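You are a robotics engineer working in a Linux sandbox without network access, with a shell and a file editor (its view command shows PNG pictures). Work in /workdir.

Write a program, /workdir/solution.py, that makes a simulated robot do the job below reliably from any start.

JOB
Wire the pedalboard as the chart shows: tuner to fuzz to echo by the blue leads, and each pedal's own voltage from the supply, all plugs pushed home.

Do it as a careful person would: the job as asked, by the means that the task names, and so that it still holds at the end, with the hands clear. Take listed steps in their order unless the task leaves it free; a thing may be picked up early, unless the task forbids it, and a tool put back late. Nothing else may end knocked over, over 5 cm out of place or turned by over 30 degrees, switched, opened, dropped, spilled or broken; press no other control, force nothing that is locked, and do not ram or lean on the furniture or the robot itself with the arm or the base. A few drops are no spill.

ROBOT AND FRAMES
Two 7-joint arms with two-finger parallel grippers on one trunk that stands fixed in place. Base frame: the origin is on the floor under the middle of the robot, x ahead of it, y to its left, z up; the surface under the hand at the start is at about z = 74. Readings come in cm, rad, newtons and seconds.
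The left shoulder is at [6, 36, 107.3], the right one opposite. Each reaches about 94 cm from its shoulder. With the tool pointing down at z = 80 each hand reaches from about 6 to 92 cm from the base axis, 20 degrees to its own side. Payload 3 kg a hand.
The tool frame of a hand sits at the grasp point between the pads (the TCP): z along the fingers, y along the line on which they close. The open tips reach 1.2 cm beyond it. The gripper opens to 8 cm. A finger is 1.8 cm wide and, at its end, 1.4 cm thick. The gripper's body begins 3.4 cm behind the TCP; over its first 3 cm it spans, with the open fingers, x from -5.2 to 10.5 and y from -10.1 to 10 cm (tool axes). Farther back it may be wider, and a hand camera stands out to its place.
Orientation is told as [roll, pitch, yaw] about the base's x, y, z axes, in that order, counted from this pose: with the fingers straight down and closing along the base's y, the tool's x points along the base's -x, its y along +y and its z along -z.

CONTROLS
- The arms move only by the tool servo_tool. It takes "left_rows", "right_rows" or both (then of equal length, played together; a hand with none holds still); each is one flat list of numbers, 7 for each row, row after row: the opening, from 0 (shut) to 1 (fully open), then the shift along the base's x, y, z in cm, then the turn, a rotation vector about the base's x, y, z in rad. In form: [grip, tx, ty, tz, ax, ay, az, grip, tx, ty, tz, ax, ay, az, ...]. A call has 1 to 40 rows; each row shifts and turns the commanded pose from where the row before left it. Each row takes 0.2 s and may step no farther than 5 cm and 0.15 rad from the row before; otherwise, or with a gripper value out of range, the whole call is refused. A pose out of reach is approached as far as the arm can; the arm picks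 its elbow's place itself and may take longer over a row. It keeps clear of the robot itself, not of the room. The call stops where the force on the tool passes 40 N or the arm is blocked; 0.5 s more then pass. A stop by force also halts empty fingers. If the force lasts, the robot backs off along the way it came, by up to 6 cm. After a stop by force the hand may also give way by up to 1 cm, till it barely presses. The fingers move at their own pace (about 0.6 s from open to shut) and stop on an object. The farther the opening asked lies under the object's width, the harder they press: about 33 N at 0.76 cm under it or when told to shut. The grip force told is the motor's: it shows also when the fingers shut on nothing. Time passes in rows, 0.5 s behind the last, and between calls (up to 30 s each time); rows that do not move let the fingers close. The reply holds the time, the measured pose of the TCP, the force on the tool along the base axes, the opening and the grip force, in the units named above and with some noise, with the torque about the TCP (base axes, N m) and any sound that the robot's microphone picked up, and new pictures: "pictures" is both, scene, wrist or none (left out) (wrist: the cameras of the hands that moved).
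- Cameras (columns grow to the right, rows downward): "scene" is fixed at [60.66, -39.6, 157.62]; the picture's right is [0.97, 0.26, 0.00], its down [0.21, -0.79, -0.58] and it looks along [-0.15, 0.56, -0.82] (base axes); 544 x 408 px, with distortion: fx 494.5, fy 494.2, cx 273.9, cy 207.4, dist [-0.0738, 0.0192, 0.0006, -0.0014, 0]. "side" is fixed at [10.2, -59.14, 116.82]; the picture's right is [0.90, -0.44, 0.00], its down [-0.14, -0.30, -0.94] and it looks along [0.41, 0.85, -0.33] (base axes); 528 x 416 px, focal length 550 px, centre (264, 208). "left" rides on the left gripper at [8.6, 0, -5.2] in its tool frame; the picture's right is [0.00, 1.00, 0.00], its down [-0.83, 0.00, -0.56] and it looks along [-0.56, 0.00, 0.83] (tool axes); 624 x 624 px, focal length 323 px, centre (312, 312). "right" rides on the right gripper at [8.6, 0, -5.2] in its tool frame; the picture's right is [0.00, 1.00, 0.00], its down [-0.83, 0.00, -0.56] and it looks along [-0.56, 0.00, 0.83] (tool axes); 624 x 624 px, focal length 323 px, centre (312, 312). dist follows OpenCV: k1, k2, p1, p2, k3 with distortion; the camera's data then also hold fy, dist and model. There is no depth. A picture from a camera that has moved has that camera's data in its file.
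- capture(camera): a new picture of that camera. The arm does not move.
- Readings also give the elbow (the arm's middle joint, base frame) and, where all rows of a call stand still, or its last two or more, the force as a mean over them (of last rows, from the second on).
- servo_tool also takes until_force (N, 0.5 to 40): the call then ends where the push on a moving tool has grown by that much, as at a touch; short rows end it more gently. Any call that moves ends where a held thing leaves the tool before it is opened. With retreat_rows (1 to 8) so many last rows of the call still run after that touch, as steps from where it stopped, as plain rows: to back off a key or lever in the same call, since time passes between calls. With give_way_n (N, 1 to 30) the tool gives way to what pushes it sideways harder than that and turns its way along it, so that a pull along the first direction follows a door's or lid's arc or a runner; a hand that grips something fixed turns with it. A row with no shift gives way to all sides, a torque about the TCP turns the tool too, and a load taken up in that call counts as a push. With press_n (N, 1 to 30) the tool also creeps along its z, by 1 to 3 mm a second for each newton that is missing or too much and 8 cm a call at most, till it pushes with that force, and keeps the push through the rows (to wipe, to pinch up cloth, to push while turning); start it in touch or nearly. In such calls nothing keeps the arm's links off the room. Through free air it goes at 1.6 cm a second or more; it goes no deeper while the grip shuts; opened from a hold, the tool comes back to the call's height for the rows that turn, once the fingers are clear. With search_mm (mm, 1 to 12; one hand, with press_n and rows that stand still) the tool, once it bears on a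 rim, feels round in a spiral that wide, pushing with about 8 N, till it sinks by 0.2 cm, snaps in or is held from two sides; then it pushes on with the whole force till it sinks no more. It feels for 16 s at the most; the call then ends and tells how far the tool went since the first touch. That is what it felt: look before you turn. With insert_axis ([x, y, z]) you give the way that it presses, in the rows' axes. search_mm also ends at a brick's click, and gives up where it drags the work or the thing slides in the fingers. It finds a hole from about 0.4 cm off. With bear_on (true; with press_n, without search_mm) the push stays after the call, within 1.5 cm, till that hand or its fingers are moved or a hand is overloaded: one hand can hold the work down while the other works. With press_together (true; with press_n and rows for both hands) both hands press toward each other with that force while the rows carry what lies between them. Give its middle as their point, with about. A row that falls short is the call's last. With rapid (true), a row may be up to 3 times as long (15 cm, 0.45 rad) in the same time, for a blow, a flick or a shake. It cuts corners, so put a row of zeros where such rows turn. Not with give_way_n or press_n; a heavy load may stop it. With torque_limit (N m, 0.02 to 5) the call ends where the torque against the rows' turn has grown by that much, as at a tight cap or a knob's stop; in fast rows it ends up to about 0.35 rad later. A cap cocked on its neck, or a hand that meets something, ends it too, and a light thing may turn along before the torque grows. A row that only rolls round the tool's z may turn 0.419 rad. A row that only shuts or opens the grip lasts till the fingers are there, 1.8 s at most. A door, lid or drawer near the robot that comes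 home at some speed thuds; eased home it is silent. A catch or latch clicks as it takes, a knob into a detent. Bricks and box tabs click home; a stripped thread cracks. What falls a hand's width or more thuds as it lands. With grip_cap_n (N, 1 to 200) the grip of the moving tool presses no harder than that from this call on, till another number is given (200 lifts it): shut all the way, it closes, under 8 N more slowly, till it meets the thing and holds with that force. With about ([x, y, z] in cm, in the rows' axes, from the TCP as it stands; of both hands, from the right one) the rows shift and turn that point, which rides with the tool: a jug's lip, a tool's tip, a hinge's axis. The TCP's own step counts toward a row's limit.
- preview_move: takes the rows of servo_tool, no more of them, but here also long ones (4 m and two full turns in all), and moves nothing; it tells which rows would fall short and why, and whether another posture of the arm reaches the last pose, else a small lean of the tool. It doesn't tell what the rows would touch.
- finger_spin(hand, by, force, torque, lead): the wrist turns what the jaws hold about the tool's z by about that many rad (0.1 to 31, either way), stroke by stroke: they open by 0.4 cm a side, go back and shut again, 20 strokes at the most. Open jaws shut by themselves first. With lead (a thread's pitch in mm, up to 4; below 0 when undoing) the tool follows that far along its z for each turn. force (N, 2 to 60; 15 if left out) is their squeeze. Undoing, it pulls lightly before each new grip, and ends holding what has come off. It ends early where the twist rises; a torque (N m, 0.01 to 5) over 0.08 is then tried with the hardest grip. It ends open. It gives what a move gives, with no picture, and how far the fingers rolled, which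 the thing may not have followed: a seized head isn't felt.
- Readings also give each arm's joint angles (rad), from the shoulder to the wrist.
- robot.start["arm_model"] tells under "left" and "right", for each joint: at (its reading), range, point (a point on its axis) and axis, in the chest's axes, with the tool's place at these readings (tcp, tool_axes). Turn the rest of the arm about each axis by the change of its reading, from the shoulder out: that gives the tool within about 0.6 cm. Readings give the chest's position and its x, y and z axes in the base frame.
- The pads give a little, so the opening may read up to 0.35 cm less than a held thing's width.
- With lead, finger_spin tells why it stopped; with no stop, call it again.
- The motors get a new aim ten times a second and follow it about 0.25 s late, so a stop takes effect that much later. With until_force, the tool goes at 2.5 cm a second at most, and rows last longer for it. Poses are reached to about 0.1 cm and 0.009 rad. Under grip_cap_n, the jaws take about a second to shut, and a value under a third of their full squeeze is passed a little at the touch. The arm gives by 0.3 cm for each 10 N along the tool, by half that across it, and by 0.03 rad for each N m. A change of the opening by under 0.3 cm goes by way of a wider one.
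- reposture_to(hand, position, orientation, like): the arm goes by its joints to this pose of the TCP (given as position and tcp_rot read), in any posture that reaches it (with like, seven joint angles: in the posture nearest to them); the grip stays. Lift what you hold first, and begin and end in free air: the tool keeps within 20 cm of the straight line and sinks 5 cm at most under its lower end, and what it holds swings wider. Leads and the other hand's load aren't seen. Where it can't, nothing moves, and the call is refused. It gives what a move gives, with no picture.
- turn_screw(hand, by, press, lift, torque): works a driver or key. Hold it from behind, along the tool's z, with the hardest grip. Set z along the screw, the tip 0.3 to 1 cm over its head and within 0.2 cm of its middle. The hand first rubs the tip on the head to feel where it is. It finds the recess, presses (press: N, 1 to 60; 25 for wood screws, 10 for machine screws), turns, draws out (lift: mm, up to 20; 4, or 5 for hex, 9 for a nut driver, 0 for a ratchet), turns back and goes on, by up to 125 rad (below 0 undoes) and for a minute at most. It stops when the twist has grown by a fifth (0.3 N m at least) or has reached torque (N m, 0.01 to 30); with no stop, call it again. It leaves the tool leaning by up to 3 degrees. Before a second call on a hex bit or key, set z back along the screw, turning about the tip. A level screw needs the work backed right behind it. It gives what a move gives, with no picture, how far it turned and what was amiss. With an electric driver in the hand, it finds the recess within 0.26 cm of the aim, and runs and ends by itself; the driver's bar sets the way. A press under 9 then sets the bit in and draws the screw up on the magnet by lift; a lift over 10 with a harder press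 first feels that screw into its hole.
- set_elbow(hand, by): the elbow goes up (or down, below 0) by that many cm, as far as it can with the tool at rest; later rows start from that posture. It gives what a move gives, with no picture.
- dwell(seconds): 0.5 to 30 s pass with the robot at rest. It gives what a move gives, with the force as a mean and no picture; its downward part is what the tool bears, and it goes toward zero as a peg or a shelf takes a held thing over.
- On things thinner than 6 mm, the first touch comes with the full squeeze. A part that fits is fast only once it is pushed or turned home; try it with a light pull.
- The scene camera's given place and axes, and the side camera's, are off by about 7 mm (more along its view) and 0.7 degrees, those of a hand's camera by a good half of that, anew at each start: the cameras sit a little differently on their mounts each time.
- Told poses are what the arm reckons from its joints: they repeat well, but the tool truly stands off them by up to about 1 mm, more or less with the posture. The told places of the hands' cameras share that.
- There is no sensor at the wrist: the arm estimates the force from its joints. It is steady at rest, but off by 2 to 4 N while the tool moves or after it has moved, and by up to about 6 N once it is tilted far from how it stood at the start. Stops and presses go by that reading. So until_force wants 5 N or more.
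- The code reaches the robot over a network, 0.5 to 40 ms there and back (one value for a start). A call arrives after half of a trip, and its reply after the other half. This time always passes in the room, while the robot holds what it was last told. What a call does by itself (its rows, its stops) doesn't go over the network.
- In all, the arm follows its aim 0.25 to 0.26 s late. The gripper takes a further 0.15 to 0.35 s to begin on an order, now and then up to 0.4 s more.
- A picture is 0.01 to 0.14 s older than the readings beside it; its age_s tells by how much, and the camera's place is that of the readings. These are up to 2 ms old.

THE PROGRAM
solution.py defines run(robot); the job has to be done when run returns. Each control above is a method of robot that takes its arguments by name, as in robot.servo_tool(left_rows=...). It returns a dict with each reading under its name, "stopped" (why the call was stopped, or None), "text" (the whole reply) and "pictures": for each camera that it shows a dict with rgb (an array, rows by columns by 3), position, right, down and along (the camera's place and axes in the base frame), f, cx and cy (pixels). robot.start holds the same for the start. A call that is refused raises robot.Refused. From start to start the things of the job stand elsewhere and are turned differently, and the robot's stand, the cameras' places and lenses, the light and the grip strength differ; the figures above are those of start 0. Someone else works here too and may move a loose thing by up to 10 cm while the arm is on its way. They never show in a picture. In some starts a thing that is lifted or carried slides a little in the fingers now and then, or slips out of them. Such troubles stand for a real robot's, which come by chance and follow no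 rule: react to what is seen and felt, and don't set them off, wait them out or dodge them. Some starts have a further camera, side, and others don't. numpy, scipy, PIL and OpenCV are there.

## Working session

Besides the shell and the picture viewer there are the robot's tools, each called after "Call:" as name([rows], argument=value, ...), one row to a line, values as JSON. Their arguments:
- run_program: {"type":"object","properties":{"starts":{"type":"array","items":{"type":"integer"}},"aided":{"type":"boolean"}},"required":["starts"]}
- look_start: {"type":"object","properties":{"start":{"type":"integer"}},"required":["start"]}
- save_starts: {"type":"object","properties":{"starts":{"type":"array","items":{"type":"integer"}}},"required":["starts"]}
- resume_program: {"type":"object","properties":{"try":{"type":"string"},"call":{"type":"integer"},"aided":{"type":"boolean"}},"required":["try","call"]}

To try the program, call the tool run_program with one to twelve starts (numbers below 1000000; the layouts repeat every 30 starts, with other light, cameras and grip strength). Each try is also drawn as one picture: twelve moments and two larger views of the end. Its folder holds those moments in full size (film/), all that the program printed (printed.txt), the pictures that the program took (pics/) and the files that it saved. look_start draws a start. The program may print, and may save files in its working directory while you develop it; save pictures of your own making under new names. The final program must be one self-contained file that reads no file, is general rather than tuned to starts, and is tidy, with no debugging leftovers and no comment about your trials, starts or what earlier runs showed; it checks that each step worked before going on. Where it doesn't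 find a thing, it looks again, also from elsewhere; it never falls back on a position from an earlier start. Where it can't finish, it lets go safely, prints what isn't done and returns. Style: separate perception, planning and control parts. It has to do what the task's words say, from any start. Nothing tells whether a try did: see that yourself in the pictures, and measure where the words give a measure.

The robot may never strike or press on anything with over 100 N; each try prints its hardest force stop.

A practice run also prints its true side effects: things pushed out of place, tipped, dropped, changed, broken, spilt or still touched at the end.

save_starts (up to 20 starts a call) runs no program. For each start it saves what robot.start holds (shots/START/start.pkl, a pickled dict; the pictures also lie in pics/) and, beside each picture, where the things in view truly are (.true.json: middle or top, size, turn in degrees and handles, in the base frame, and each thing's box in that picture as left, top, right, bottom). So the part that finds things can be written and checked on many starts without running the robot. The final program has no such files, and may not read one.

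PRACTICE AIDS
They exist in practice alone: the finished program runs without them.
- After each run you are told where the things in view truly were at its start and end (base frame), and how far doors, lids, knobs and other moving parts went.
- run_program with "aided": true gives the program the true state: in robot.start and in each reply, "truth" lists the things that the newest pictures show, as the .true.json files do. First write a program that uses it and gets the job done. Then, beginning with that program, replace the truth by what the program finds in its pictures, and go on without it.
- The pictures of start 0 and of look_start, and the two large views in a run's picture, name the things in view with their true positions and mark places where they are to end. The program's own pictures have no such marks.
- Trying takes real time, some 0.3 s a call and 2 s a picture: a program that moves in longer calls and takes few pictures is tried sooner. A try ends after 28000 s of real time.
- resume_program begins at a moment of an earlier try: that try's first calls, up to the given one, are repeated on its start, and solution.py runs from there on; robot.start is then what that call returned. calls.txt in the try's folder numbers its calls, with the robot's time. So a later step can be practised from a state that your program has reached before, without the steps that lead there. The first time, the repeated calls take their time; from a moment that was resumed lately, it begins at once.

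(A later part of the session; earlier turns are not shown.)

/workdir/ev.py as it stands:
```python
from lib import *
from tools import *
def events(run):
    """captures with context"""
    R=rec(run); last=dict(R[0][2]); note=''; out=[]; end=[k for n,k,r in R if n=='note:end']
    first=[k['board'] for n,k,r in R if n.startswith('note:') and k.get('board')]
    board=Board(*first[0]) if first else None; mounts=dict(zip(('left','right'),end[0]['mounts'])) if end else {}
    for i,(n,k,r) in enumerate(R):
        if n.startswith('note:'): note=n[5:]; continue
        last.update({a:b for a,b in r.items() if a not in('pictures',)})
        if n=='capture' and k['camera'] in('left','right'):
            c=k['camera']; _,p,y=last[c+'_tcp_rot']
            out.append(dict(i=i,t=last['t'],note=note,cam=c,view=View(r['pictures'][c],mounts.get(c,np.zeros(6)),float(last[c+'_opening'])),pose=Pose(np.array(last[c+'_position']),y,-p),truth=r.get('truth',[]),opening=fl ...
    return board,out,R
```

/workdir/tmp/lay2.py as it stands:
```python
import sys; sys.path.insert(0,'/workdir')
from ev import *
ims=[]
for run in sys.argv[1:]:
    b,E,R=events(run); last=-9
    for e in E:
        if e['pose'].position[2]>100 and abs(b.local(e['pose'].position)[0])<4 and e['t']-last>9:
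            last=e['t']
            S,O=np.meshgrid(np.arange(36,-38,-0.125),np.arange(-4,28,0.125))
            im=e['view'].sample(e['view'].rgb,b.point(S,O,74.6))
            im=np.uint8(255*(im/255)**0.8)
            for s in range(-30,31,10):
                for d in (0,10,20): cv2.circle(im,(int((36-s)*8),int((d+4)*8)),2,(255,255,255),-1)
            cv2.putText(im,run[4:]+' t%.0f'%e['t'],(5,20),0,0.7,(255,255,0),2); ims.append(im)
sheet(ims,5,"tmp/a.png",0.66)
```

```bash
cd /workdir && cat src/f_outlook.py
```

```text
# ======================================================================================
# Planning: the order of the work
# ======================================================================================

LAY_COST, TRAP_COST, COVERED_COST, RETRY_COST = 2.8, 0.5, 6.0, 5.0
IDLE_COST, MISREAD_COST, STUCK_COST = 6.0, 8.0, 12.0
SCATTER = np.array([[0.0, 0.0], [1.6, -1.0], [-1.6, -1.0], [0.0, 3.0]])      # of a plug that is let down: side and out
DRAGS = [shift for shift in product((-9.0, -4.5, 0.0, 4.5, 9.0), (-4.0, 0.0, 4.0, 8.0, 12.0)) if any(shift)]


def wires_for(kind, wired):
    """The wires that a lead of this kind can still become."""
    return [wire for wire in CHART if wire not in wired and wire[0].kind is kind]


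def first_socket(wire, bend):
    """The socket to fill first, so that the other plug comes to lie toward its own."""
    return wire[1] if bend > 0 else wire[0]


def wire_over(lead, scene, filled):
    """The uppermost of the finished wires that lie nearest a lead's plugs; `filled` tells the order."""
    side, out = scene.board.local(np.array([plug.middle for plug in lead.plugs]))
    left, right = min(scene.wires, key=lambda wire: outside_loop(wire, side, out).min())
    crossing = [wire for wire in scene.wires if wire[0].side > right.side and wire[1].side < left.side]
    return max(crossing, key=lambda wire: filled.index(wire[0]))


class Memory:
    """What has been tried, so that it is not tried the same way again."""

    def __init__(self):
        self.mishaps = []         # the poses of grasps that came to nothing
        self.landings = []        # (socket, side) of the latest landings after which the other plug could not be taken
        self.laid = []            # the sides at which leads were laid down, the latest last
        self.undone = Counter()   # the wires that had to be taken out again
        self.shuffles = 0         # how often a lead was only laid down elsewhere since the last finished wire
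        self.drags = 0            # how often one was dragged since one was lifted

    def price(self, grasp):
        return grasp.cost + sum(0.7 + 1.3 * (abs(pose.yaw - grasp.pose.yaw) < 0.25) for pose in self.mishaps
                                if np.linalg.norm(pose.position - grasp.pose.position) < 1.5)

    def layer(self, lead, board):
        """The later a lead was laid down, the higher its layer; zero for one that lies as it was found."""
        side, _ = board.local(np.mean([plug.middle for plug in lead.plugs], 0))
        facing = np.mean([np.cos(plug.yaw - board.yaw) for plug in lead.plugs]) > 0.7
        near = [(abs(side - where) - 0.5 * k, k) for k, where in enumerate(self.laid, 1) if abs(side - where) < 6.5]
        return min(near)[1] if near and facing else 0

    def failed_landings(self, socket):
        return [side for first, side in self.landings if first is socket]


class Handle:
    """A part by which to take a lead: the ways the hand fits over it, and how they fare as the table changes.

    Each cost is an array with a row for each place where the part may lie, and a column for each way.
    """

    def __init__(self, board, grasps, scatter, plug=None):
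        self.board, self.plug, self.width = board, plug, grasps[0].width if grasps else 0.0
        grasps = [grasp.widened(0.3, 0.3) for grasp in grasps]
        self.cost = np.array([grasp.cost - 0.4 for grasp in grasps]) + 0 * scatter[:, :1]
        shifts = board.shift(*scatter.T)
        self.fingers = np.reshape([grasp.footprint(3)[0] for grasp in grasps], (-1, 18, 3)) + shifts[:, None, None]
        self.gates = np.reshape([grasp.gates() for grasp in grasps], (-1, 2, 9, 3)) + shifts[:, None, None, None]
        self.front = plug.point([plug.kind.hold, plug.kind.tip]) + shifts[:, None] if plug else None
        self.by_wire, self.by_lead = cache(self.by_wire), cache(self.by_lead)

    def by_wire(self, wire):
        outside = outside_loop(wire, *self.board.local(self.fingers))
        cost = cord_cost(np.maximum(outside.min(-1), -outside.max(-1)) - 0.2) + 1.0 * (outside.max(-1) < 0)
        if self.plug:
            outside = outside_loop(wire, *self.board.local(self.front))
            cost = cost + 2.0 * (np.maximum(outside.min(-1), -outside.max(-1)) < 1.2)[:, None]
        return cost

    def by_lead(self, lead, own):
        plugs = sum(plug_cost(plug.gap(self.fingers).min(-1)) for plug in lead.plugs if plug is not self.plug)
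        if own:
            return plugs
        under = np.interp(lead.gap(self.fingers).min(-1), [0.1, 0.5], [1.0, 0.0])
        return (plugs + under * np.interp(self.width, [0.6, 1.05, 1.4], [3.0, 1.6, 0.8])
                + 0.5 * pinch_cost(lead, self.gates))

    def best(self, wired, lead, others, most):
        """The cost to expect, when these wires are in and these other leads lie about."""
        cost = (self.cost + sum(map(self.by_wire, wired)) + sum(self.by_lead(other, False) for other in others)
                + (self.by_lead(lead, True) if lead else 0.0))
        best = cost.min(-1, initial=np.inf)
        return np.where(best < FAIR_GRASP, best, np.minimum(4 * best - 3 * FAIR_GRASP, most)).mean()


class Outlook:
    """Weighs the next moves by how hard they leave the rest of the job.

    A plug cannot be taken beside the raised cords of finished wires, and a lead should not be lifted
    from under a wire or another lead. So it may pay to lay a lead aside first.
    """

    def __init__(self, scene, sights, memory):
        """`sights` holds the scene that shows each loose lead."""
        self.scene, self.board, self.wired = scene, scene.board, scene.wires
        self.sights, self.leads, self.memory = sights, frozenset(sights), memory
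        for name in ("free", "handle", "cord_handle", "take_cost", "resting", "landings", "crowding", "touches",
                     "cover_cost", "remainder"):
            setattr(self, name, cache(getattr(self, name)))
        self.slots = {}
        for kind in (PATCH, POWER):
            sides = [side for side in np.arange(40.0, -40.0, -0.5)
                     if self.free(side - kind.fall.spread, side + kind.fall.spread)]
            self.slots.update({laid_lead(self.board, kind, side): side for side in {*sides[::7], *sides[-1:]}})

    def free(self, right, left):
        """Whether the table has room for a lead to come down between these sides."""
        places = self.board.point(np.linspace(right, left, 6), [[5.0], [9.0], [13.0], [17.0]], TABLE)
        return (self.scene.room.left - places[1:, :, 1]).min() > 1.5 and self.scene.room.to_tall(places).min() > 1.0

    # ---- How hard a lead is to take, to lift and to let down ----

    def handle(self, plug, doubt):
        grasps = stances(self.scene, plug.point(plug.kind.hold - 0.3), plug.yaw, plug.kind.radius)
        return Handle(self.board, list(grasps), doubt * SCATTER[:4 if doubt else 1], plug)

    def cord_handle(self, lead):
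        grasps = [replace(grasp, cost=grasp.cost + cost)
                  for place, direction, cost in bend_places(self.sights[lead], lead)
                  for grasp in stances(self.scene, place, direction, lead.kind.cord_radius, CORD_SLANTS)]
        return Handle(self.board, grasps, SCATTER[:1])

    def take_cost(self, lead, plug, wired, others):
        """The cost of taking a lead by this plug, or by its cord."""
        handle = self.handle(plug, 0.6 * (lead not in self.leads)) if plug else self.cord_handle(lead)
        return handle.best(wired, lead, others, STUCK_COST + 4.0 * len(wired))

    def crowding(self, lead, wire):
        """From 0 for a lead that lies well clear of this wire, to 1 for one that reaches into its loop."""
        outside = outside_loop(wire, *self.board.local(on_table(lead.spine)))
        return np.interp(outside.min(), [-1.0, 2.0], [1.0, 0.0])

    def touches(self, lead, other):
        return other.gap(lead.spine).min() < (0.0 if {lead, other} <= self.leads else 1.0)

    def cover_cost(self, lead, other):
        """The cost of lifting a lead that touches another, and may bring it along."""
        if not self.touches(lead, other):
            return 0.0
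        mine, its = (self.memory.layer(each, self.board) if each in self.leads else np.inf for each in (lead, other))
        if mine != its or mine == np.inf:
            return 0.5 if mine > its else COVERED_COST
        return COVERED_COST * (0.3 if lead.kind is other.kind else lies_under(self.sights[lead].ground, lead, other))

    def lift_cost(self, lead, wired, others):
        return (TRAP_COST * sum(self.crowding(lead, wire) for wire in wired) + 5.0 * max(0.8 - lead.plugs[0].quality, 0)
                + sum(self.cover_cost(lead, other) for other in others))

    def lay_cost(self, laid, wired, others):
        """The cost of laying a lead down like this. It comes to lie anyhow where it meets a wire or another lead."""
        return (LAY_COST + 4.0 * sum(self.crowding(laid, wire) for wire in wired)
                + sum((1.0 + (other.kind is laid.kind)) * self.touches(laid, other) for other in others))

    def resting(self, socket, offset):
        """The other plug of a lead in this socket, where it should come to lie."""
        place = self.board.point(socket.side + offset, socket.kind.fall.plug_out, TABLE)
        return self.handle(Plug(socket.kind, place, self.board.yaw + SPLAY * offset), 1.0)

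    def landings(self, wire, bend, wired, others):
        """Where to let down the lead for this wire: (cost, side), the best first."""
        socket, options = first_socket(wire, bend), []
        failed = self.memory.failed_landings(socket) if wired == self.wired and others <= self.leads else []
        for offset in np.arange(7.5, 18.1, 1.5):
            rest = socket.side + bend * offset
            side = rest - bend * socket.kind.fall.drift
            if self.free(*sorted([side, rest + bend * 2.5])):
                cost = (self.resting(socket, bend * offset).best(wired, None, others, RETRY_COST)
                        + 0.12 * abs(offset - 13.0) + 0.4 * len(set(CHART[:CHART.index(wire)]) - wired)
                        + sum(1.5 + 1.2 * (abs(side - old) < 2.5) for old in failed)
                        + 2.0 * self.memory.undone[wire] * len(others))
                options.append((cost, side))
        return sorted(options)

    def remainder(self, wired, leads, lays):
        """The cost of the best way to wire these leads, laying at most so many of them aside."""
        totals = [3 * STUCK_COST * len(leads)]
        for lead in leads:
            others = leads - {lead}
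            wires = wires_for(lead.kind, wired)
            lift = self.lift_cost(lead, wired, others)
            takes = {plug: self.take_cost(lead, plug, wired, others) for plug in lead.plugs}
            for wire in wires:
                direct = [take + cost + MISREAD_COST * lead.doubt for plug, take in takes.items()
                          for cost, _ in self.landings(wire, lead.bend(plug), wired, others)[:1]]
                if lead in self.leads:
                    take = min(self.take_cost(lead, None, wired, others), *takes.values())
                    direct.append(take + LAY_COST + RETRY_COST)
                totals.append(lift + min(direct, default=2 * STUCK_COST) + self.remainder(wired | {wire}, others, lays))
            if wires and lays and lead in self.leads:
                costs = {laid: self.lay_cost(laid, wired, others) for laid in self.slots if laid.kind is lead.kind}
                totals += [lift + take + cost + self.remainder(wired, others | {laid}, lays - 1)
                           for laid, cost in costs.items() if cost < LAY_COST + 1.0]
        return min(totals) if leads else 0.0

    # ---- The next moves, each as (cost, grasp, move) ----

    def carries(self, plug, grasps, cost, socket, landing):
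        end = landing.end(self.board, 0.0) if socket else landing.laid(self.board, 0.0)
        if self.scene.clearance(end, 3.0) > 0.8:
            for lean in (0.0, 0.5):
                carry = Carry(plug, socket, replace(landing, lean=lean))
                yield from ((cost + 0.6 * lean, grasp, carry) for grasp in grasps)

    def beginnings(self, plug, grasps, bend, wires, others, cost):
        """Ways to begin one of these wires with this plug."""
        for wire in wires:
            later = self.remainder(self.wired | {wire}, others, 2)
            for landing_cost, side in self.landings(wire, bend, self.wired, others)[:4]:
                yield from self.carries(plug, grasps, cost + landing_cost + later,
                                        first_socket(wire, bend), Landing.by_plug(plug.kind.fall, side, bend))

    def places(self, slots, others, to_beat=np.inf):
        """What it costs to lay down a lead like each of `slots`, as (cost, side); more if the rest gets no easier."""
        reluctance = 0.5 * max(self.memory.shuffles - 1, 0) ** 2
        later = {laid: self.remainder(self.wired, others | {laid}, 1) for laid in slots}
        return [(reluctance + self.lay_cost(laid, self.wired, others) + cost + IDLE_COST * (cost > to_beat),
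                 self.slots[laid]) for laid, cost in later.items()]

    def plug_lays(self, plug, grasps, bend, places, cost):
        """Ways to lay a lead down anew by this plug."""
        fall = replace(plug.kind.fall, bow=0.5 * plug.kind.fall.bow)
        for later, side in places:
            landing = Landing.by_plug(fall, side + bend * (BEND_RADIUS + 0.6 - fall.drift), bend)
            yield from self.carries(plug, grasps, cost + later + 0.3, None, landing)

    def cord_lays(self, lead, grasps, places, cost):
        """Ways to lay a lead down anew by its cord."""
        spread = lead.kind.fall.spread
        for (later, side), grasp in product(places, grasps):
            landing = Landing.by_cord(self.board, lead, grasp.pose, side)
            askew = abs(abs(landing.turn) - np.pi / 2) * (1.0 if lead.kind is PATCH else 0.7)
            if askew < 0.7 and landing.out > 21.0 and self.free(side - spread, side + spread + 1.5 + 3.0 * askew):
                yield from self.carries(None, [grasp], cost + later + 2.0 * askew ** 2, None, landing)

    def fair(self, grasps, leeway=0.0):
        return [grasp for grasp in grasps if self.memory.price(grasp) < FAIR_GRASP + leeway][:16]

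    def moves(self, lead, leeway=0.0, stuck=()):
        """All ways to go on by lifting this lead; if it is to make way for `stuck` leads, those that do so."""
        scene, others = self.sights[lead], self.leads - {lead}
        wires, slots = wires_for(lead.kind, self.wired), [laid for laid in self.slots if laid.kind is lead.kind]
        for way in map(self.way_out, stuck):
            wires = [wire for wire in wires if outside_loop(wire, *self.board.local(way)).min() > 2.0]
            slots = [laid for laid in slots
                     if laid.gap(way).min() > 1.0 and self.lay_cost(laid, self.wired, others) < LAY_COST + 1.0]
        ways = {plug: self.fair(plug_grasps(scene, plug), leeway) for plug in lead.plugs if plug.quality}
        settled = self.memory.layer(lead, self.board) and any(ways.values()) and not stuck
        places = self.places(slots, others, self.remainder(self.wired, self.leads, 1) - 1.0 if settled else np.inf)
        cost, misread = self.lift_cost(lead, self.wired, others), MISREAD_COST * lead.doubt
        for plug, grasps in ways.items():
            if grasps:
                yield from self.beginnings(plug, grasps, lead.bend(plug), wires, others, cost + misread)
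                yield from self.plug_lays(plug, grasps, lead.bend(plug), places, cost + misread)
        yield from self.cord_lays(lead, self.fair(bend_grasps(scene, lead), leeway), places, cost + 0.3 * misread)

    # ---- Freeing a lead that is stuck ----

    def way_out(self, lead):
        """The places that a lead covers, and those that it has to cross to get clear of the board."""
        spine = on_table(lead.spine)
        out = np.clip(LAID_OUT - self.board.local(spine)[1].min(), 0.0, 8.0)
        return np.linspace(spine, spine + self.board.shift(0.0, out), 8)

    def in_way(self, stuck):
        """The leads that lie in the way of the stuck ones, the nearest first."""
        leads = [lead for lead in self.leads - set(stuck) if any(lead.gap(self.way_out(one)).min() < 0.5 for one in stuck)]
        return sorted(leads, key=lambda lead: min(lead.gap(one.spine).min() for one in stuck))

    def drag_cost(self, lead, moved):
        """How hard a lead will be to take when it has been dragged; infinite if that is no help."""
        room, others = self.scene.room, self.leads - {lead}
        plugs = np.array([plug.point([lead.kind.boot, lead.kind.tip]) for plug in (*moved.plugs, *lead.plugs)])
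        after, before = np.split(np.minimum(room.to_edge(plugs), room.to_tall(plugs)).min(-1), 2)
        if (after < np.minimum(before - 0.3, 3.0)).any():
            return np.inf
        takes = [self.take_cost(moved, plug, self.wired, others) for plug in moved.plugs]
        return (min(takes) + 0.05 * sum(takes) + self.lift_cost(moved, self.wired, others)
                + 8.0 * np.mean(room.to_edge(moved.cord) < 0.0)) if min(takes) < 2 * FAIR_GRASP else np.inf

    def drags(self, lead, leeway):
        """Ways to drag a lead by its cord, so that one of its plugs comes out into the open.

        Fingers at a slant swing the cord round as they shut; the hand turns on the way to make up for that.
        """
        scene = self.sights[lead]
        for place, direction, off_middle in list(cord_places(scene, lead, CORD_LENGTH))[::2]:
            slants = {grasp: wrap(grasp.pose.yaw - facing) for facing in (direction, direction + np.pi) for grasp
                      in self.fair(best_first(grasps_at(scene, place, facing, lead.kind.cord_radius)), leeway)[:2]}
            for (side, out), swing in product(DRAGS, (0.0, -0.7, 0.7) if off_middle > 11.0 else (0.0,)):
                shift = self.board.shift(side, out)
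                slides = {grasp: Slide(shift, swing - slant) for grasp, slant in slants.items()}
                if able := [grasp for grasp in slides if scene.can_drag(grasp, slides[grasp].end(grasp.pose))]:
                    cost = self.drag_cost(lead, lead.dragged(place, shift, swing))
                    cost += 0.08 * np.hypot(side, out) + 0.6 * abs(swing)
                    yield from ((cost, grasp, slides[grasp]) for grasp in able if cost < np.inf)

    def rakes(self, lead):
        """Ways to rake a lead away from the board with shut fingers, which are set down behind it or on it."""
        scene, shift = self.sights[lead], self.board.shift(0.0, RAKE_LENGTH)
        for plug, along, behind in product(lead.plugs, np.arange(1.5, -5.0, -1.5), np.arange(2.2, -0.5, -0.6)):
            side, out = self.board.local(plug.point(along))
            for stance in stances(scene, self.board.point(side, out - behind, TABLE), self.board.yaw, 0.0, [0.0]):
                grasp = stance.widened(0.1, 0.1)
                under = grasp.footprint()[0]
                if (out < LAID_OUT and scene.cord_room(under) > CORD_MARGIN
                        and scene.can_drag(grasp, grasp.pose.shifted(shift))):
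                    way = np.linspace(under, under + shift, 8)
                    crossed = sum(other.gap(way).min() < 0.5 for other in self.leads - {lead})
                    yield (3.0 * scene.clutter(under).mean() + abs(behind - 2.0) + 0.2 * abs(along + 3.0) + crossed,
                           grasp, Slide(shift))

    def waits(self, lead):
        """Whether a lead that cannot be taken now should get free once the other loose leads are gone."""
        now, alone = (min(self.take_cost(lead, plug, self.wired, others) for plug in (*lead.plugs, None))
                      for others in (self.leads - {lead}, frozenset()))
        return alone < min(FAIR_GRASP, now) - 1.0 and self.memory.shuffles < 3

    def trapped(self, lead):
        """Whether a plug of this lead lies under or beside a finished wire."""
        side, out = self.board.local(np.array([plug.middle for plug in lead.plugs]))
        return any(outside_loop(wire, side, out).min() < 5.0 for wire in self.wired)

    def withdrawals(self, wire, socket, again):
        """Ways to go on by drawing out the only plug of this wire, which is in `socket`; it may go in `again`."""
        plug, bend = seated_plug(self.board, socket), 1 if socket is wire[1] else -1
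        grasps = [socket_grasp(plug, tilt) for tilt in (0.0, 0.2)]
        places = self.places([laid for laid in self.slots if laid.kind is plug.kind], self.leads)
        yield from self.plug_lays(plug, grasps, bend, places, 0.0)
        yield from self.beginnings(plug, grasps, bend, [wire] if again else [], self.leads, 0.0)
```

View /workdir/tmp/a.png

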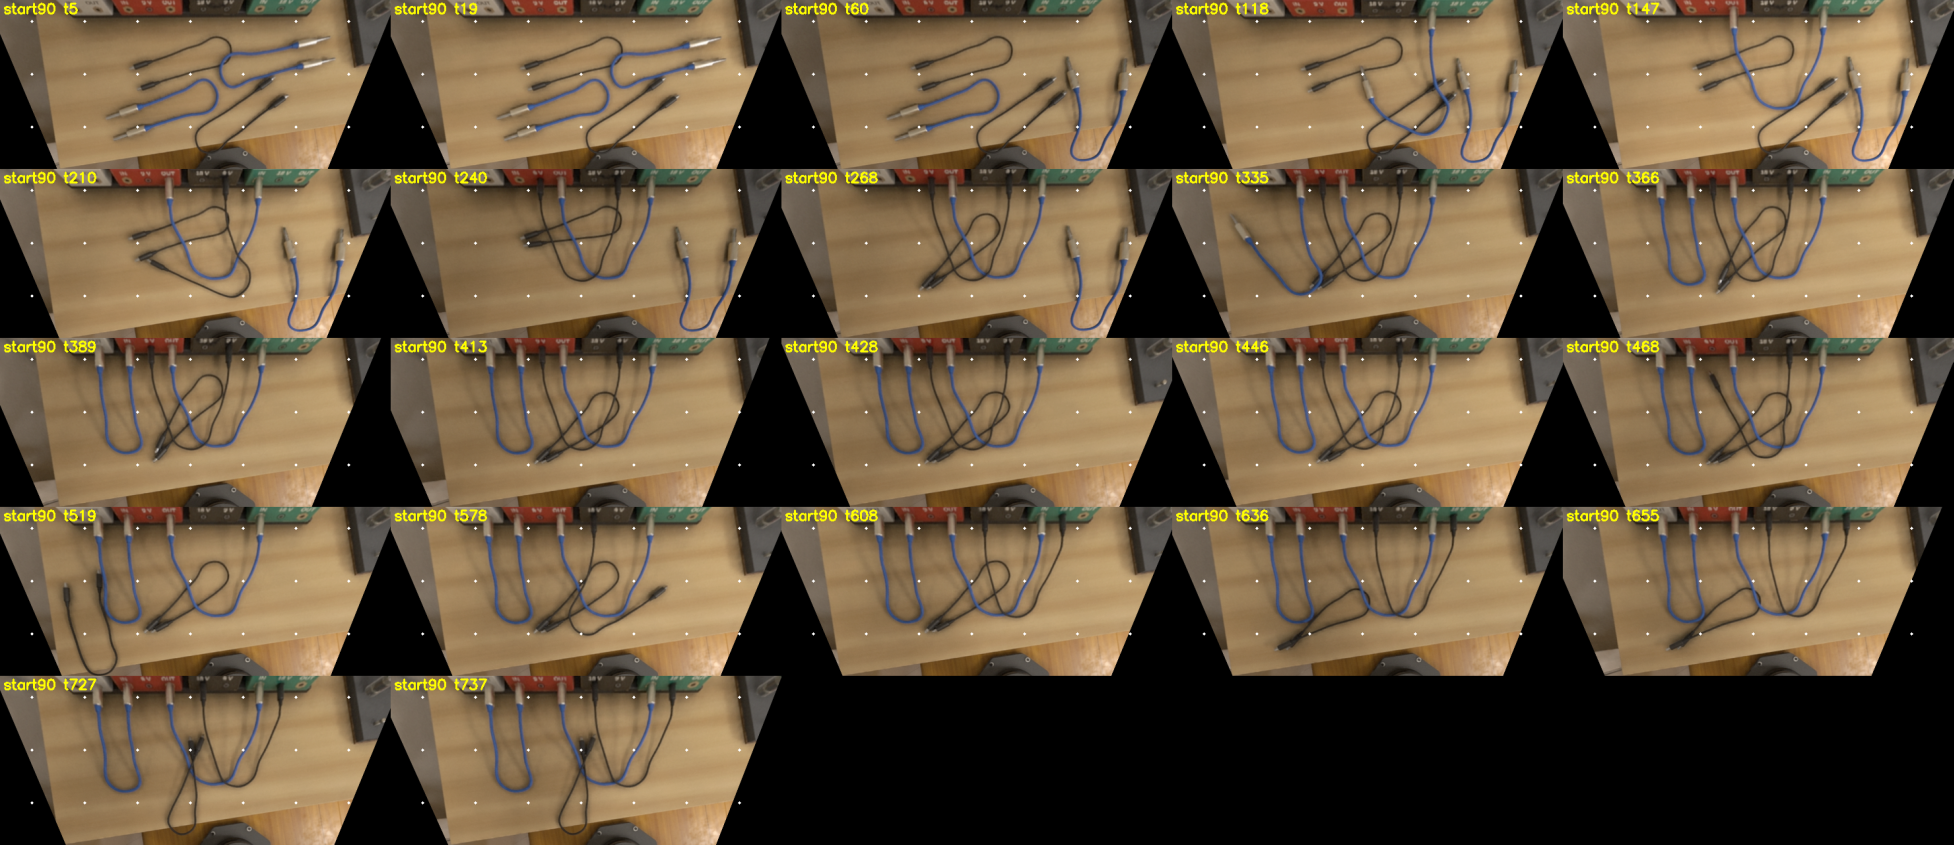

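```bash
cd /workdir && cat tmp/q8.py; python tmp/q8.py 036_start90:147 12; python v.py 036_start90:153-162,210-240,370-380 scale=0.6 cols=5
```

```text
import sys; sys.path.insert(0,'/workdir')
from t13 import *
run,t=sys.argv[1].split(':'); job,e=state(run,float(t)); b=job.board; sc=survey_scene(job,e); job.surveys=lambda:[sc]
leads=job.sight_leads(); o=Outlook(sc,leads,job.memory)
for l in leads:
    print([say(b,p) for p in l.plugs],[[sayg(b,g) for g in plug_grasps(leads[l],p)[:4]] for p in l.plugs])
    for c,g,m in sorted(o.moves(l),key=lambda x:x[0]+x[1].cost)[:int(sys.argv[2])]:
        ps=m.poses(b,g.pose); print('  %.1f'%(c+g.cost),tell(b,g,m),sayg(b,g),[int(job.left.reaches(*ps[:k])) for k in range(1,len(ps)+1)])
['black s8.2 d12.2 y1.97 q0.87', 'black s9.5 d8.2 y1.86 q0.83'] [['y1.79 t0.00 o2.7 c1.0', 'y1.97 t0.00 o2.4 c1.0', 'y1.62 t0.00 o3.1 c1.1', 'y2.14 t0.00 o2.7 c1.1'], []]
  5.6 black 8,12 c1.0>LAY land 15 y1.79 t0.00 o2.7 c1.0 [1, 1, 1, 1, 1, 1, 1, 1, 1, 1]
  5.6 black 8,12 c1.0>LAY land 15 y1.97 t0.00 o2.4 c1.0 [1, 1, 1, 1, 1, 1, 1, 1, 1, 1]
  5.7 black 8,12 c1.1>LAY land 15 y1.62 t0.00 o3.1 c1.1 [1, 1, 1, 1, 1, 1, 1, 1, 1, 1]
  5.8 black 8,12 c1.0>LAY land 12 y1.79 t0.00 o2.7 c1.0 [1, 1, 1, 1, 1, 1, 1, 1, 1, 1]
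  5.8 black 8,12 c1.1>LAY land 15 y2.14 t0.00 o2.7 c1.1 [1, 1, 1, 1, 1, 1, 1, 1, 1, 1]
  5.8 black 8,12 c1.0>LAY land 12 y1.97 t0.00 o2.4 c1.0 [1, 1, 1, 1, 1, 1, 1, 1, 1, 1]
  5.9 black 8,12 c1.1>LAY land 12 y1.62 t0.00 o3.1 c1.1 [1, 1, 1, 1, 1, 1, 1, 1, 1, 1]
  5.9 black 8,12 c1.2>LAY land 15 y1.79 t0.00 o2.7 c1.2 [1, 1, 1, 1, 1, 1, 1, 1, 1, 1]
  5.9 black 8,12 c1.0>LAY land 15 lean y1.79 t0.00 o2.7 c1.0 [1, 1, 1, 1, 1, 1, 1, 1, 1, 1]
  5.9 black 8,12 c1.1>LAY land 12 y2.14 t0.00 o2.7 c1.1 [1, 1, 1, 1, 1, 1, 1, 1, 1, 1]
  5.9 black 8,12 c1.3>LAY land 15 y1.97 t0.00 o2.4 c1.3 [1, 1, 1, 1, 1, 1, 1, 1, 1, 1]
  5.9 black 8,12 c1.0>LAY land 15 lean y1.97 t0.00 o2.4 c1.0 [1, 1, 1, 1, 1, 1, 1, 1, 1, 1]
['black s-14.1 d11.8 y-0.98 q0.83', 'black s-16.0 d14.9 y-0.90 q0.80'] [['y-0.81 t0.00 o2.0 c1.0', 'y-0.81 t0.00 o2.0 c1.2', 'y-1.16 t0.00 o2.0 c1.2', 'y-0.98 t0.00 o2.4 c1.2'], ['y-0.90 t0.00 o2.4 c0.6', 'y-0.72 t0.00 o2.0 c0.7', 'y-0.90 t0.00 o2.4 c0.8', 'y-0.55 t0.00 o2.4 c0.9']]
  3.4 black -16,15 c0.6>supply 9 V land 6 y-0.90 t0.00 o2.4 c0.6 [1, 1, 1, 1, 1, 1, 1, 1, 1, 1, 1]
  3.6 black -16,15 c0.7>supply 9 V land 6 y-0.72 t0.00 o2.0 c0.7 [1, 1, 1, 1, 1, 1, 1, 1, 1, 1, 1]
  3.6 black -16,15 c0.6>supply 9 V land 4 y-0.90 t0.00 o2.4 c0.6 [1, 1, 1, 1, 1, 1, 1, 1, 1, 1, 1]
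  3.6 black -15,15 c0.8>supply 9 V land 6 y-0.90 t0.00 o2.4 c0.8 [1, 1, 1, 1, 1, 1, 1, 1, 1, 1, 1]
  3.7 black -16,15 c0.6>supply 9 V land 6 lean y-0.90 t0.00 o2.4 c0.6 [1, 1, 1, 1, 1, 1, 1, 1, 1, 1, 1]
  3.7 black -16,15 c0.7>supply 9 V land 4 y-0.72 t0.00 o2.0 c0.7 [1, 1, 1, 1, 1, 1, 1, 1, 1, 1, 1]
  3.7 black -16,15 c0.9>supply 9 V land 6 y-0.55 t0.00 o2.4 c0.9 [1, 1, 1, 1, 1, 1, 1, 1, 1, 1, 1]
  3.8 black -15,15 c0.9>supply 9 V land 6 y-0.20 t0.00 o4.2 c0.9 [1, 1, 1, 1, 1, 1, 1, 1, 1, 1, 1]
  3.8 black -15,15 c0.8>supply 9 V land 4 y-0.90 t0.00 o2.4 c0.8 [1, 1, 1, 1, 1, 1, 1, 1, 1, 1, 1]
  3.8 black -15,15 c1.0>supply 9 V land 6 y-0.72 t0.00 o2.7 c1.0 [1, 1, 1, 1, 1, 1, 1, 1, 1, 1, 1]
  3.8 black -15,15 c1.0>supply 9 V land 6 y-0.55 t0.00 o2.4 c1.0 [1, 1, 1, 1, 1, 1, 1, 1, 1, 1, 1]
  3.8 black -16,15 c1.0>supply 9 V land 6 y-0.02 t0.00 o5.1 c1.0 [1, 1, 1, 1, 1, 1, 1, 1, 1, 1, 1]
['blue s-29.1 d10.4 y-0.10 q0.73', 'blue s-19.2 d10.0 y0.25 q0.63'] [['y-0.10 t0.00 o2.0 c1.0', 'y-0.27 t0.00 o2.5 c1.3', 'y-0.10 t0.00 o2.0 c1.3', 'y-0.62 t0.00 o4.0 c1.4'], ['y0.25 t0.00 o2.0 c1.0', 'y0.08 t0.00 o2.5 c1.3', 'y0.08 t0.00 o2.5 c1.4', 'y0.25 t0.00 o2.0 c1.4']]
  7.0 blue -19,11 c1.0>LAY land 20 y0.25 t0.00 o2.0 c1.0 [1, 1, 1, 1, 1, 1, 1, 1, 1, 1]
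  7.0 blue -29,12 c1.0>LAY land 17 y-0.10 t0.00 o2.0 c1.0 [1, 1, 1, 1, 1, 1, 1, 1, 1, 1]
  7.0 blue -19,11 c1.0>LAY land -23 y0.25 t0.00 o2.0 c1.0 [1, 1, 1, 1, 1, 1, 1, 1, 1, 1]
  7.0 blue -19,11 c1.0>LAY land -22 y0.25 t0.00 o2.0 c1.0 [1, 1, 1, 1, 1, 1, 1, 1, 1, 1]
  7.3 blue -19,11 c1.0>LAY land 20 lean y0.25 t0.00 o2.0 c1.0 [1, 1, 1, 1, 1, 1, 1, 1, 1, 1]
  7.3 blue -29,12 c1.0>LAY land 17 lean y-0.10 t0.00 o2.0 c1.0 [1, 1, 1, 1, 1, 1, 1, 1, 1, 1]
  7.3 blue -29,12 c1.3>LAY land 17 y-0.27 t0.00 o2.5 c1.3 [1, 1, 1, 1, 1, 1, 1, 1, 1, 1]
  7.3 blue -19,11 c1.0>LAY land -23 lean y0.25 t0.00 o2.0 c1.0 [1, 1, 1, 1, 1, 1, 1, 1, 1, 1]
  7.3 blue -19,11 c1.0>LAY land -22 lean y0.25 t0.00 o2.0 c1.0 [1, 1, 1, 1, 1, 1, 1, 1, 1, 1]
  7.3 blue -29,12 c1.3>LAY land 17 y-0.10 t0.00 o2.0 c1.3 [1, 1, 1, 1, 1, 1, 1, 1, 1, 1]
  7.3 blue -20,11 c1.3>LAY land 20 y0.08 t0.00 o2.5 c1.3 [1, 1, 1, 1, 1, 1, 1, 1, 1, 1]
  7.3 blue -29,12 c1.4>LAY land 17 y-0.62 t0.00 o4.0 c1.4 [1, 1, 1, 1, 1, 1, 1, 1, 1, 1]
```

View /workdir/tmp/a.png

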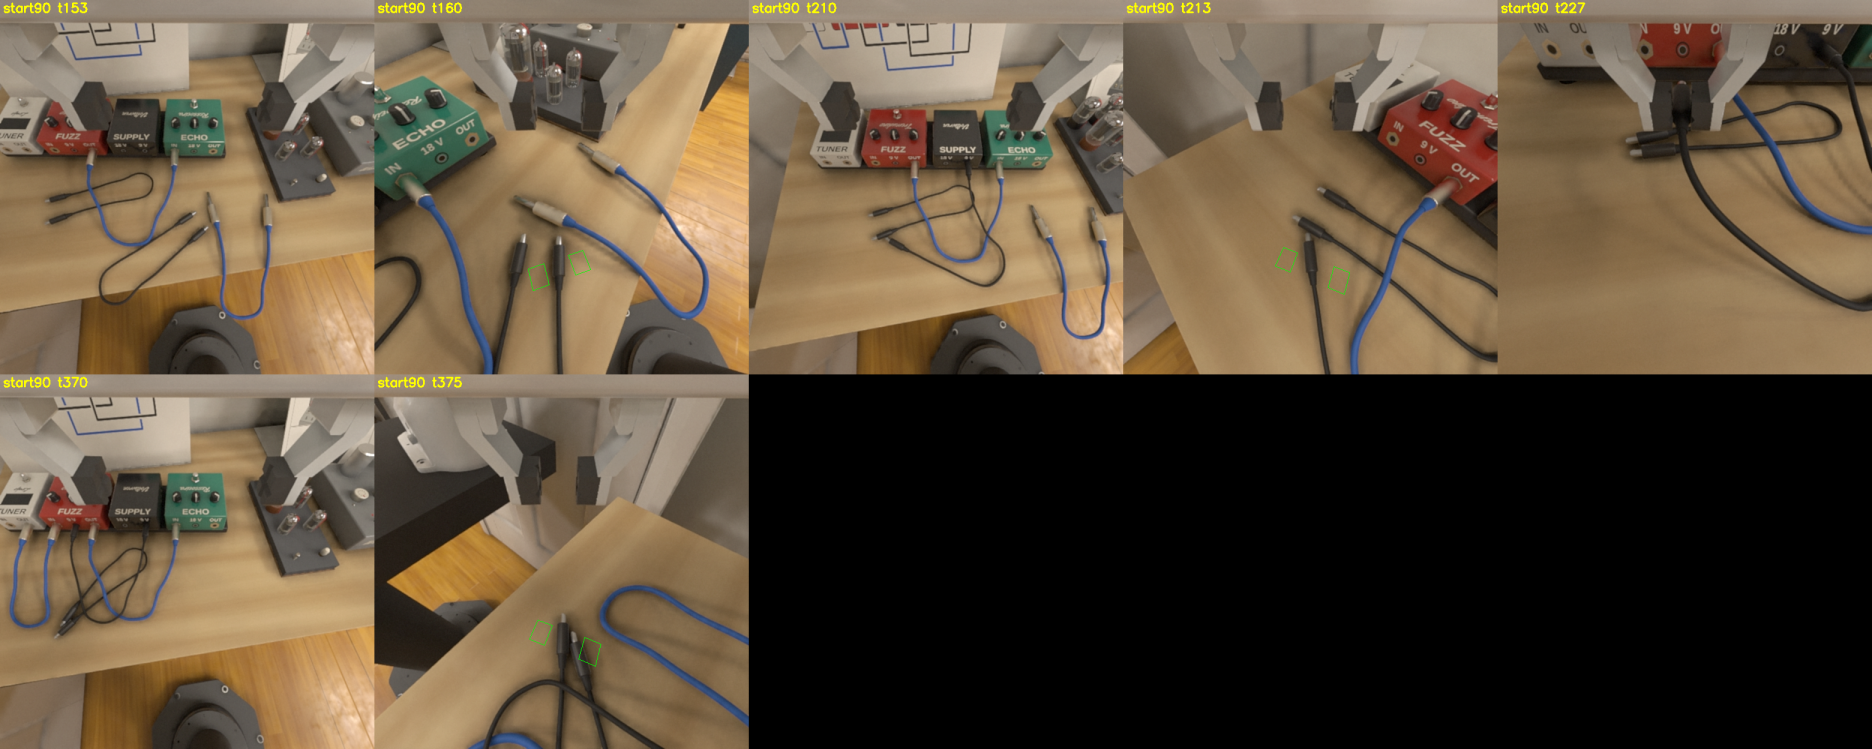

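```bash
cd /workdir && cat runs/036_start109/printed.txt; python tmp/lay2.py 036_start109; cp tmp/a.png tmp/b.png; cat runs/036_start119/printed.txt; python tmp/lay2.py 036_start119
```

```text
19 blue>tuner out left
55   hold [-2.21 -0.11  0.54 -0.01  0.49]
70 blue>fuzz in left
103 black>LAY left
158 black>supply 9 V left
220 black>fuzz 9 V left
252 Unplugging fuzz 9 V to make way for another lead.
272 Laying the lead in supply 9 V again left
322 Dragging a blue lead into the open left
351 black>supply 18 V left
405 black>echo 18 V left
437 blue>echo in left
441 Trouble: there is no room for the fingers
447 Dragging a blue lead into the open left
472 blue>fuzz out left
478 Trouble: there is no room for the fingers
487 Dragging a blue lead into the open left
510 blue>fuzz out left
516 Trouble: there is no room for the fingers
525 Dragging a blue lead into the open left
547 Unplugging echo 18 V to make way for another lead.
566 Laying the lead in supply 18 V again left
616 Dragging a blue lead into the open left
641 blue>fuzz out left
689   hold [-1.34 -0.09  0.48 -0.02  0.56]
704 blue>echo in left
722   hold [-1.23 -0.07  0.64 -0.02  0.56]
737 black>supply 9 V left
790 black>fuzz 9 V left
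821 black>supply 18 V left
870   rock -0.3 True
878 black>echo 18 V left
918   seats [ 0.04  0.02 -0.05  0.02  0.01  0.02 -0.01 -0.1 ]
926 The pedalboard is wired.
real 2076 cpu 87 {'servo_tool': 1784, 'capture': 106, 'dwell': 79, 'reposture_to': 9} 8
20 black cord to LAY left
37 Trouble: the fingers shut to 0.00 cm, not to 0.38 cm
40 blue>fuzz in left
90 blue>tuner out left
126 Dragging a blue lead into the open left
154 Dragging a blue lead into the open left
182 black cord to LAY left
235 blue>echo in left
293 blue>fuzz out left
329 black>supply 9 V left
333 Trouble: there is no room for the fingers
339 black cord to LAY left
390 black>supply 18 V left
394 Trouble: there is no room for the fingers
401 black cord to LAY left
451 black>supply 18 V left
503 black>echo 18 V left
506 Trouble: there is no room for the fingers
512 black>echo 18 V left
543 black>supply 9 V left
600 black>fuzz 9 V left
640   seats [-0.16 -0.19 -0.16 -0.13  0.01 -0.   -0.01 -0.05]
647 The pedalboard is wired.
real 1575 cpu 65 {'servo_tool': 1322, 'capture': 94, 'dwell': 78, 'reposture_to': 5} 8
```

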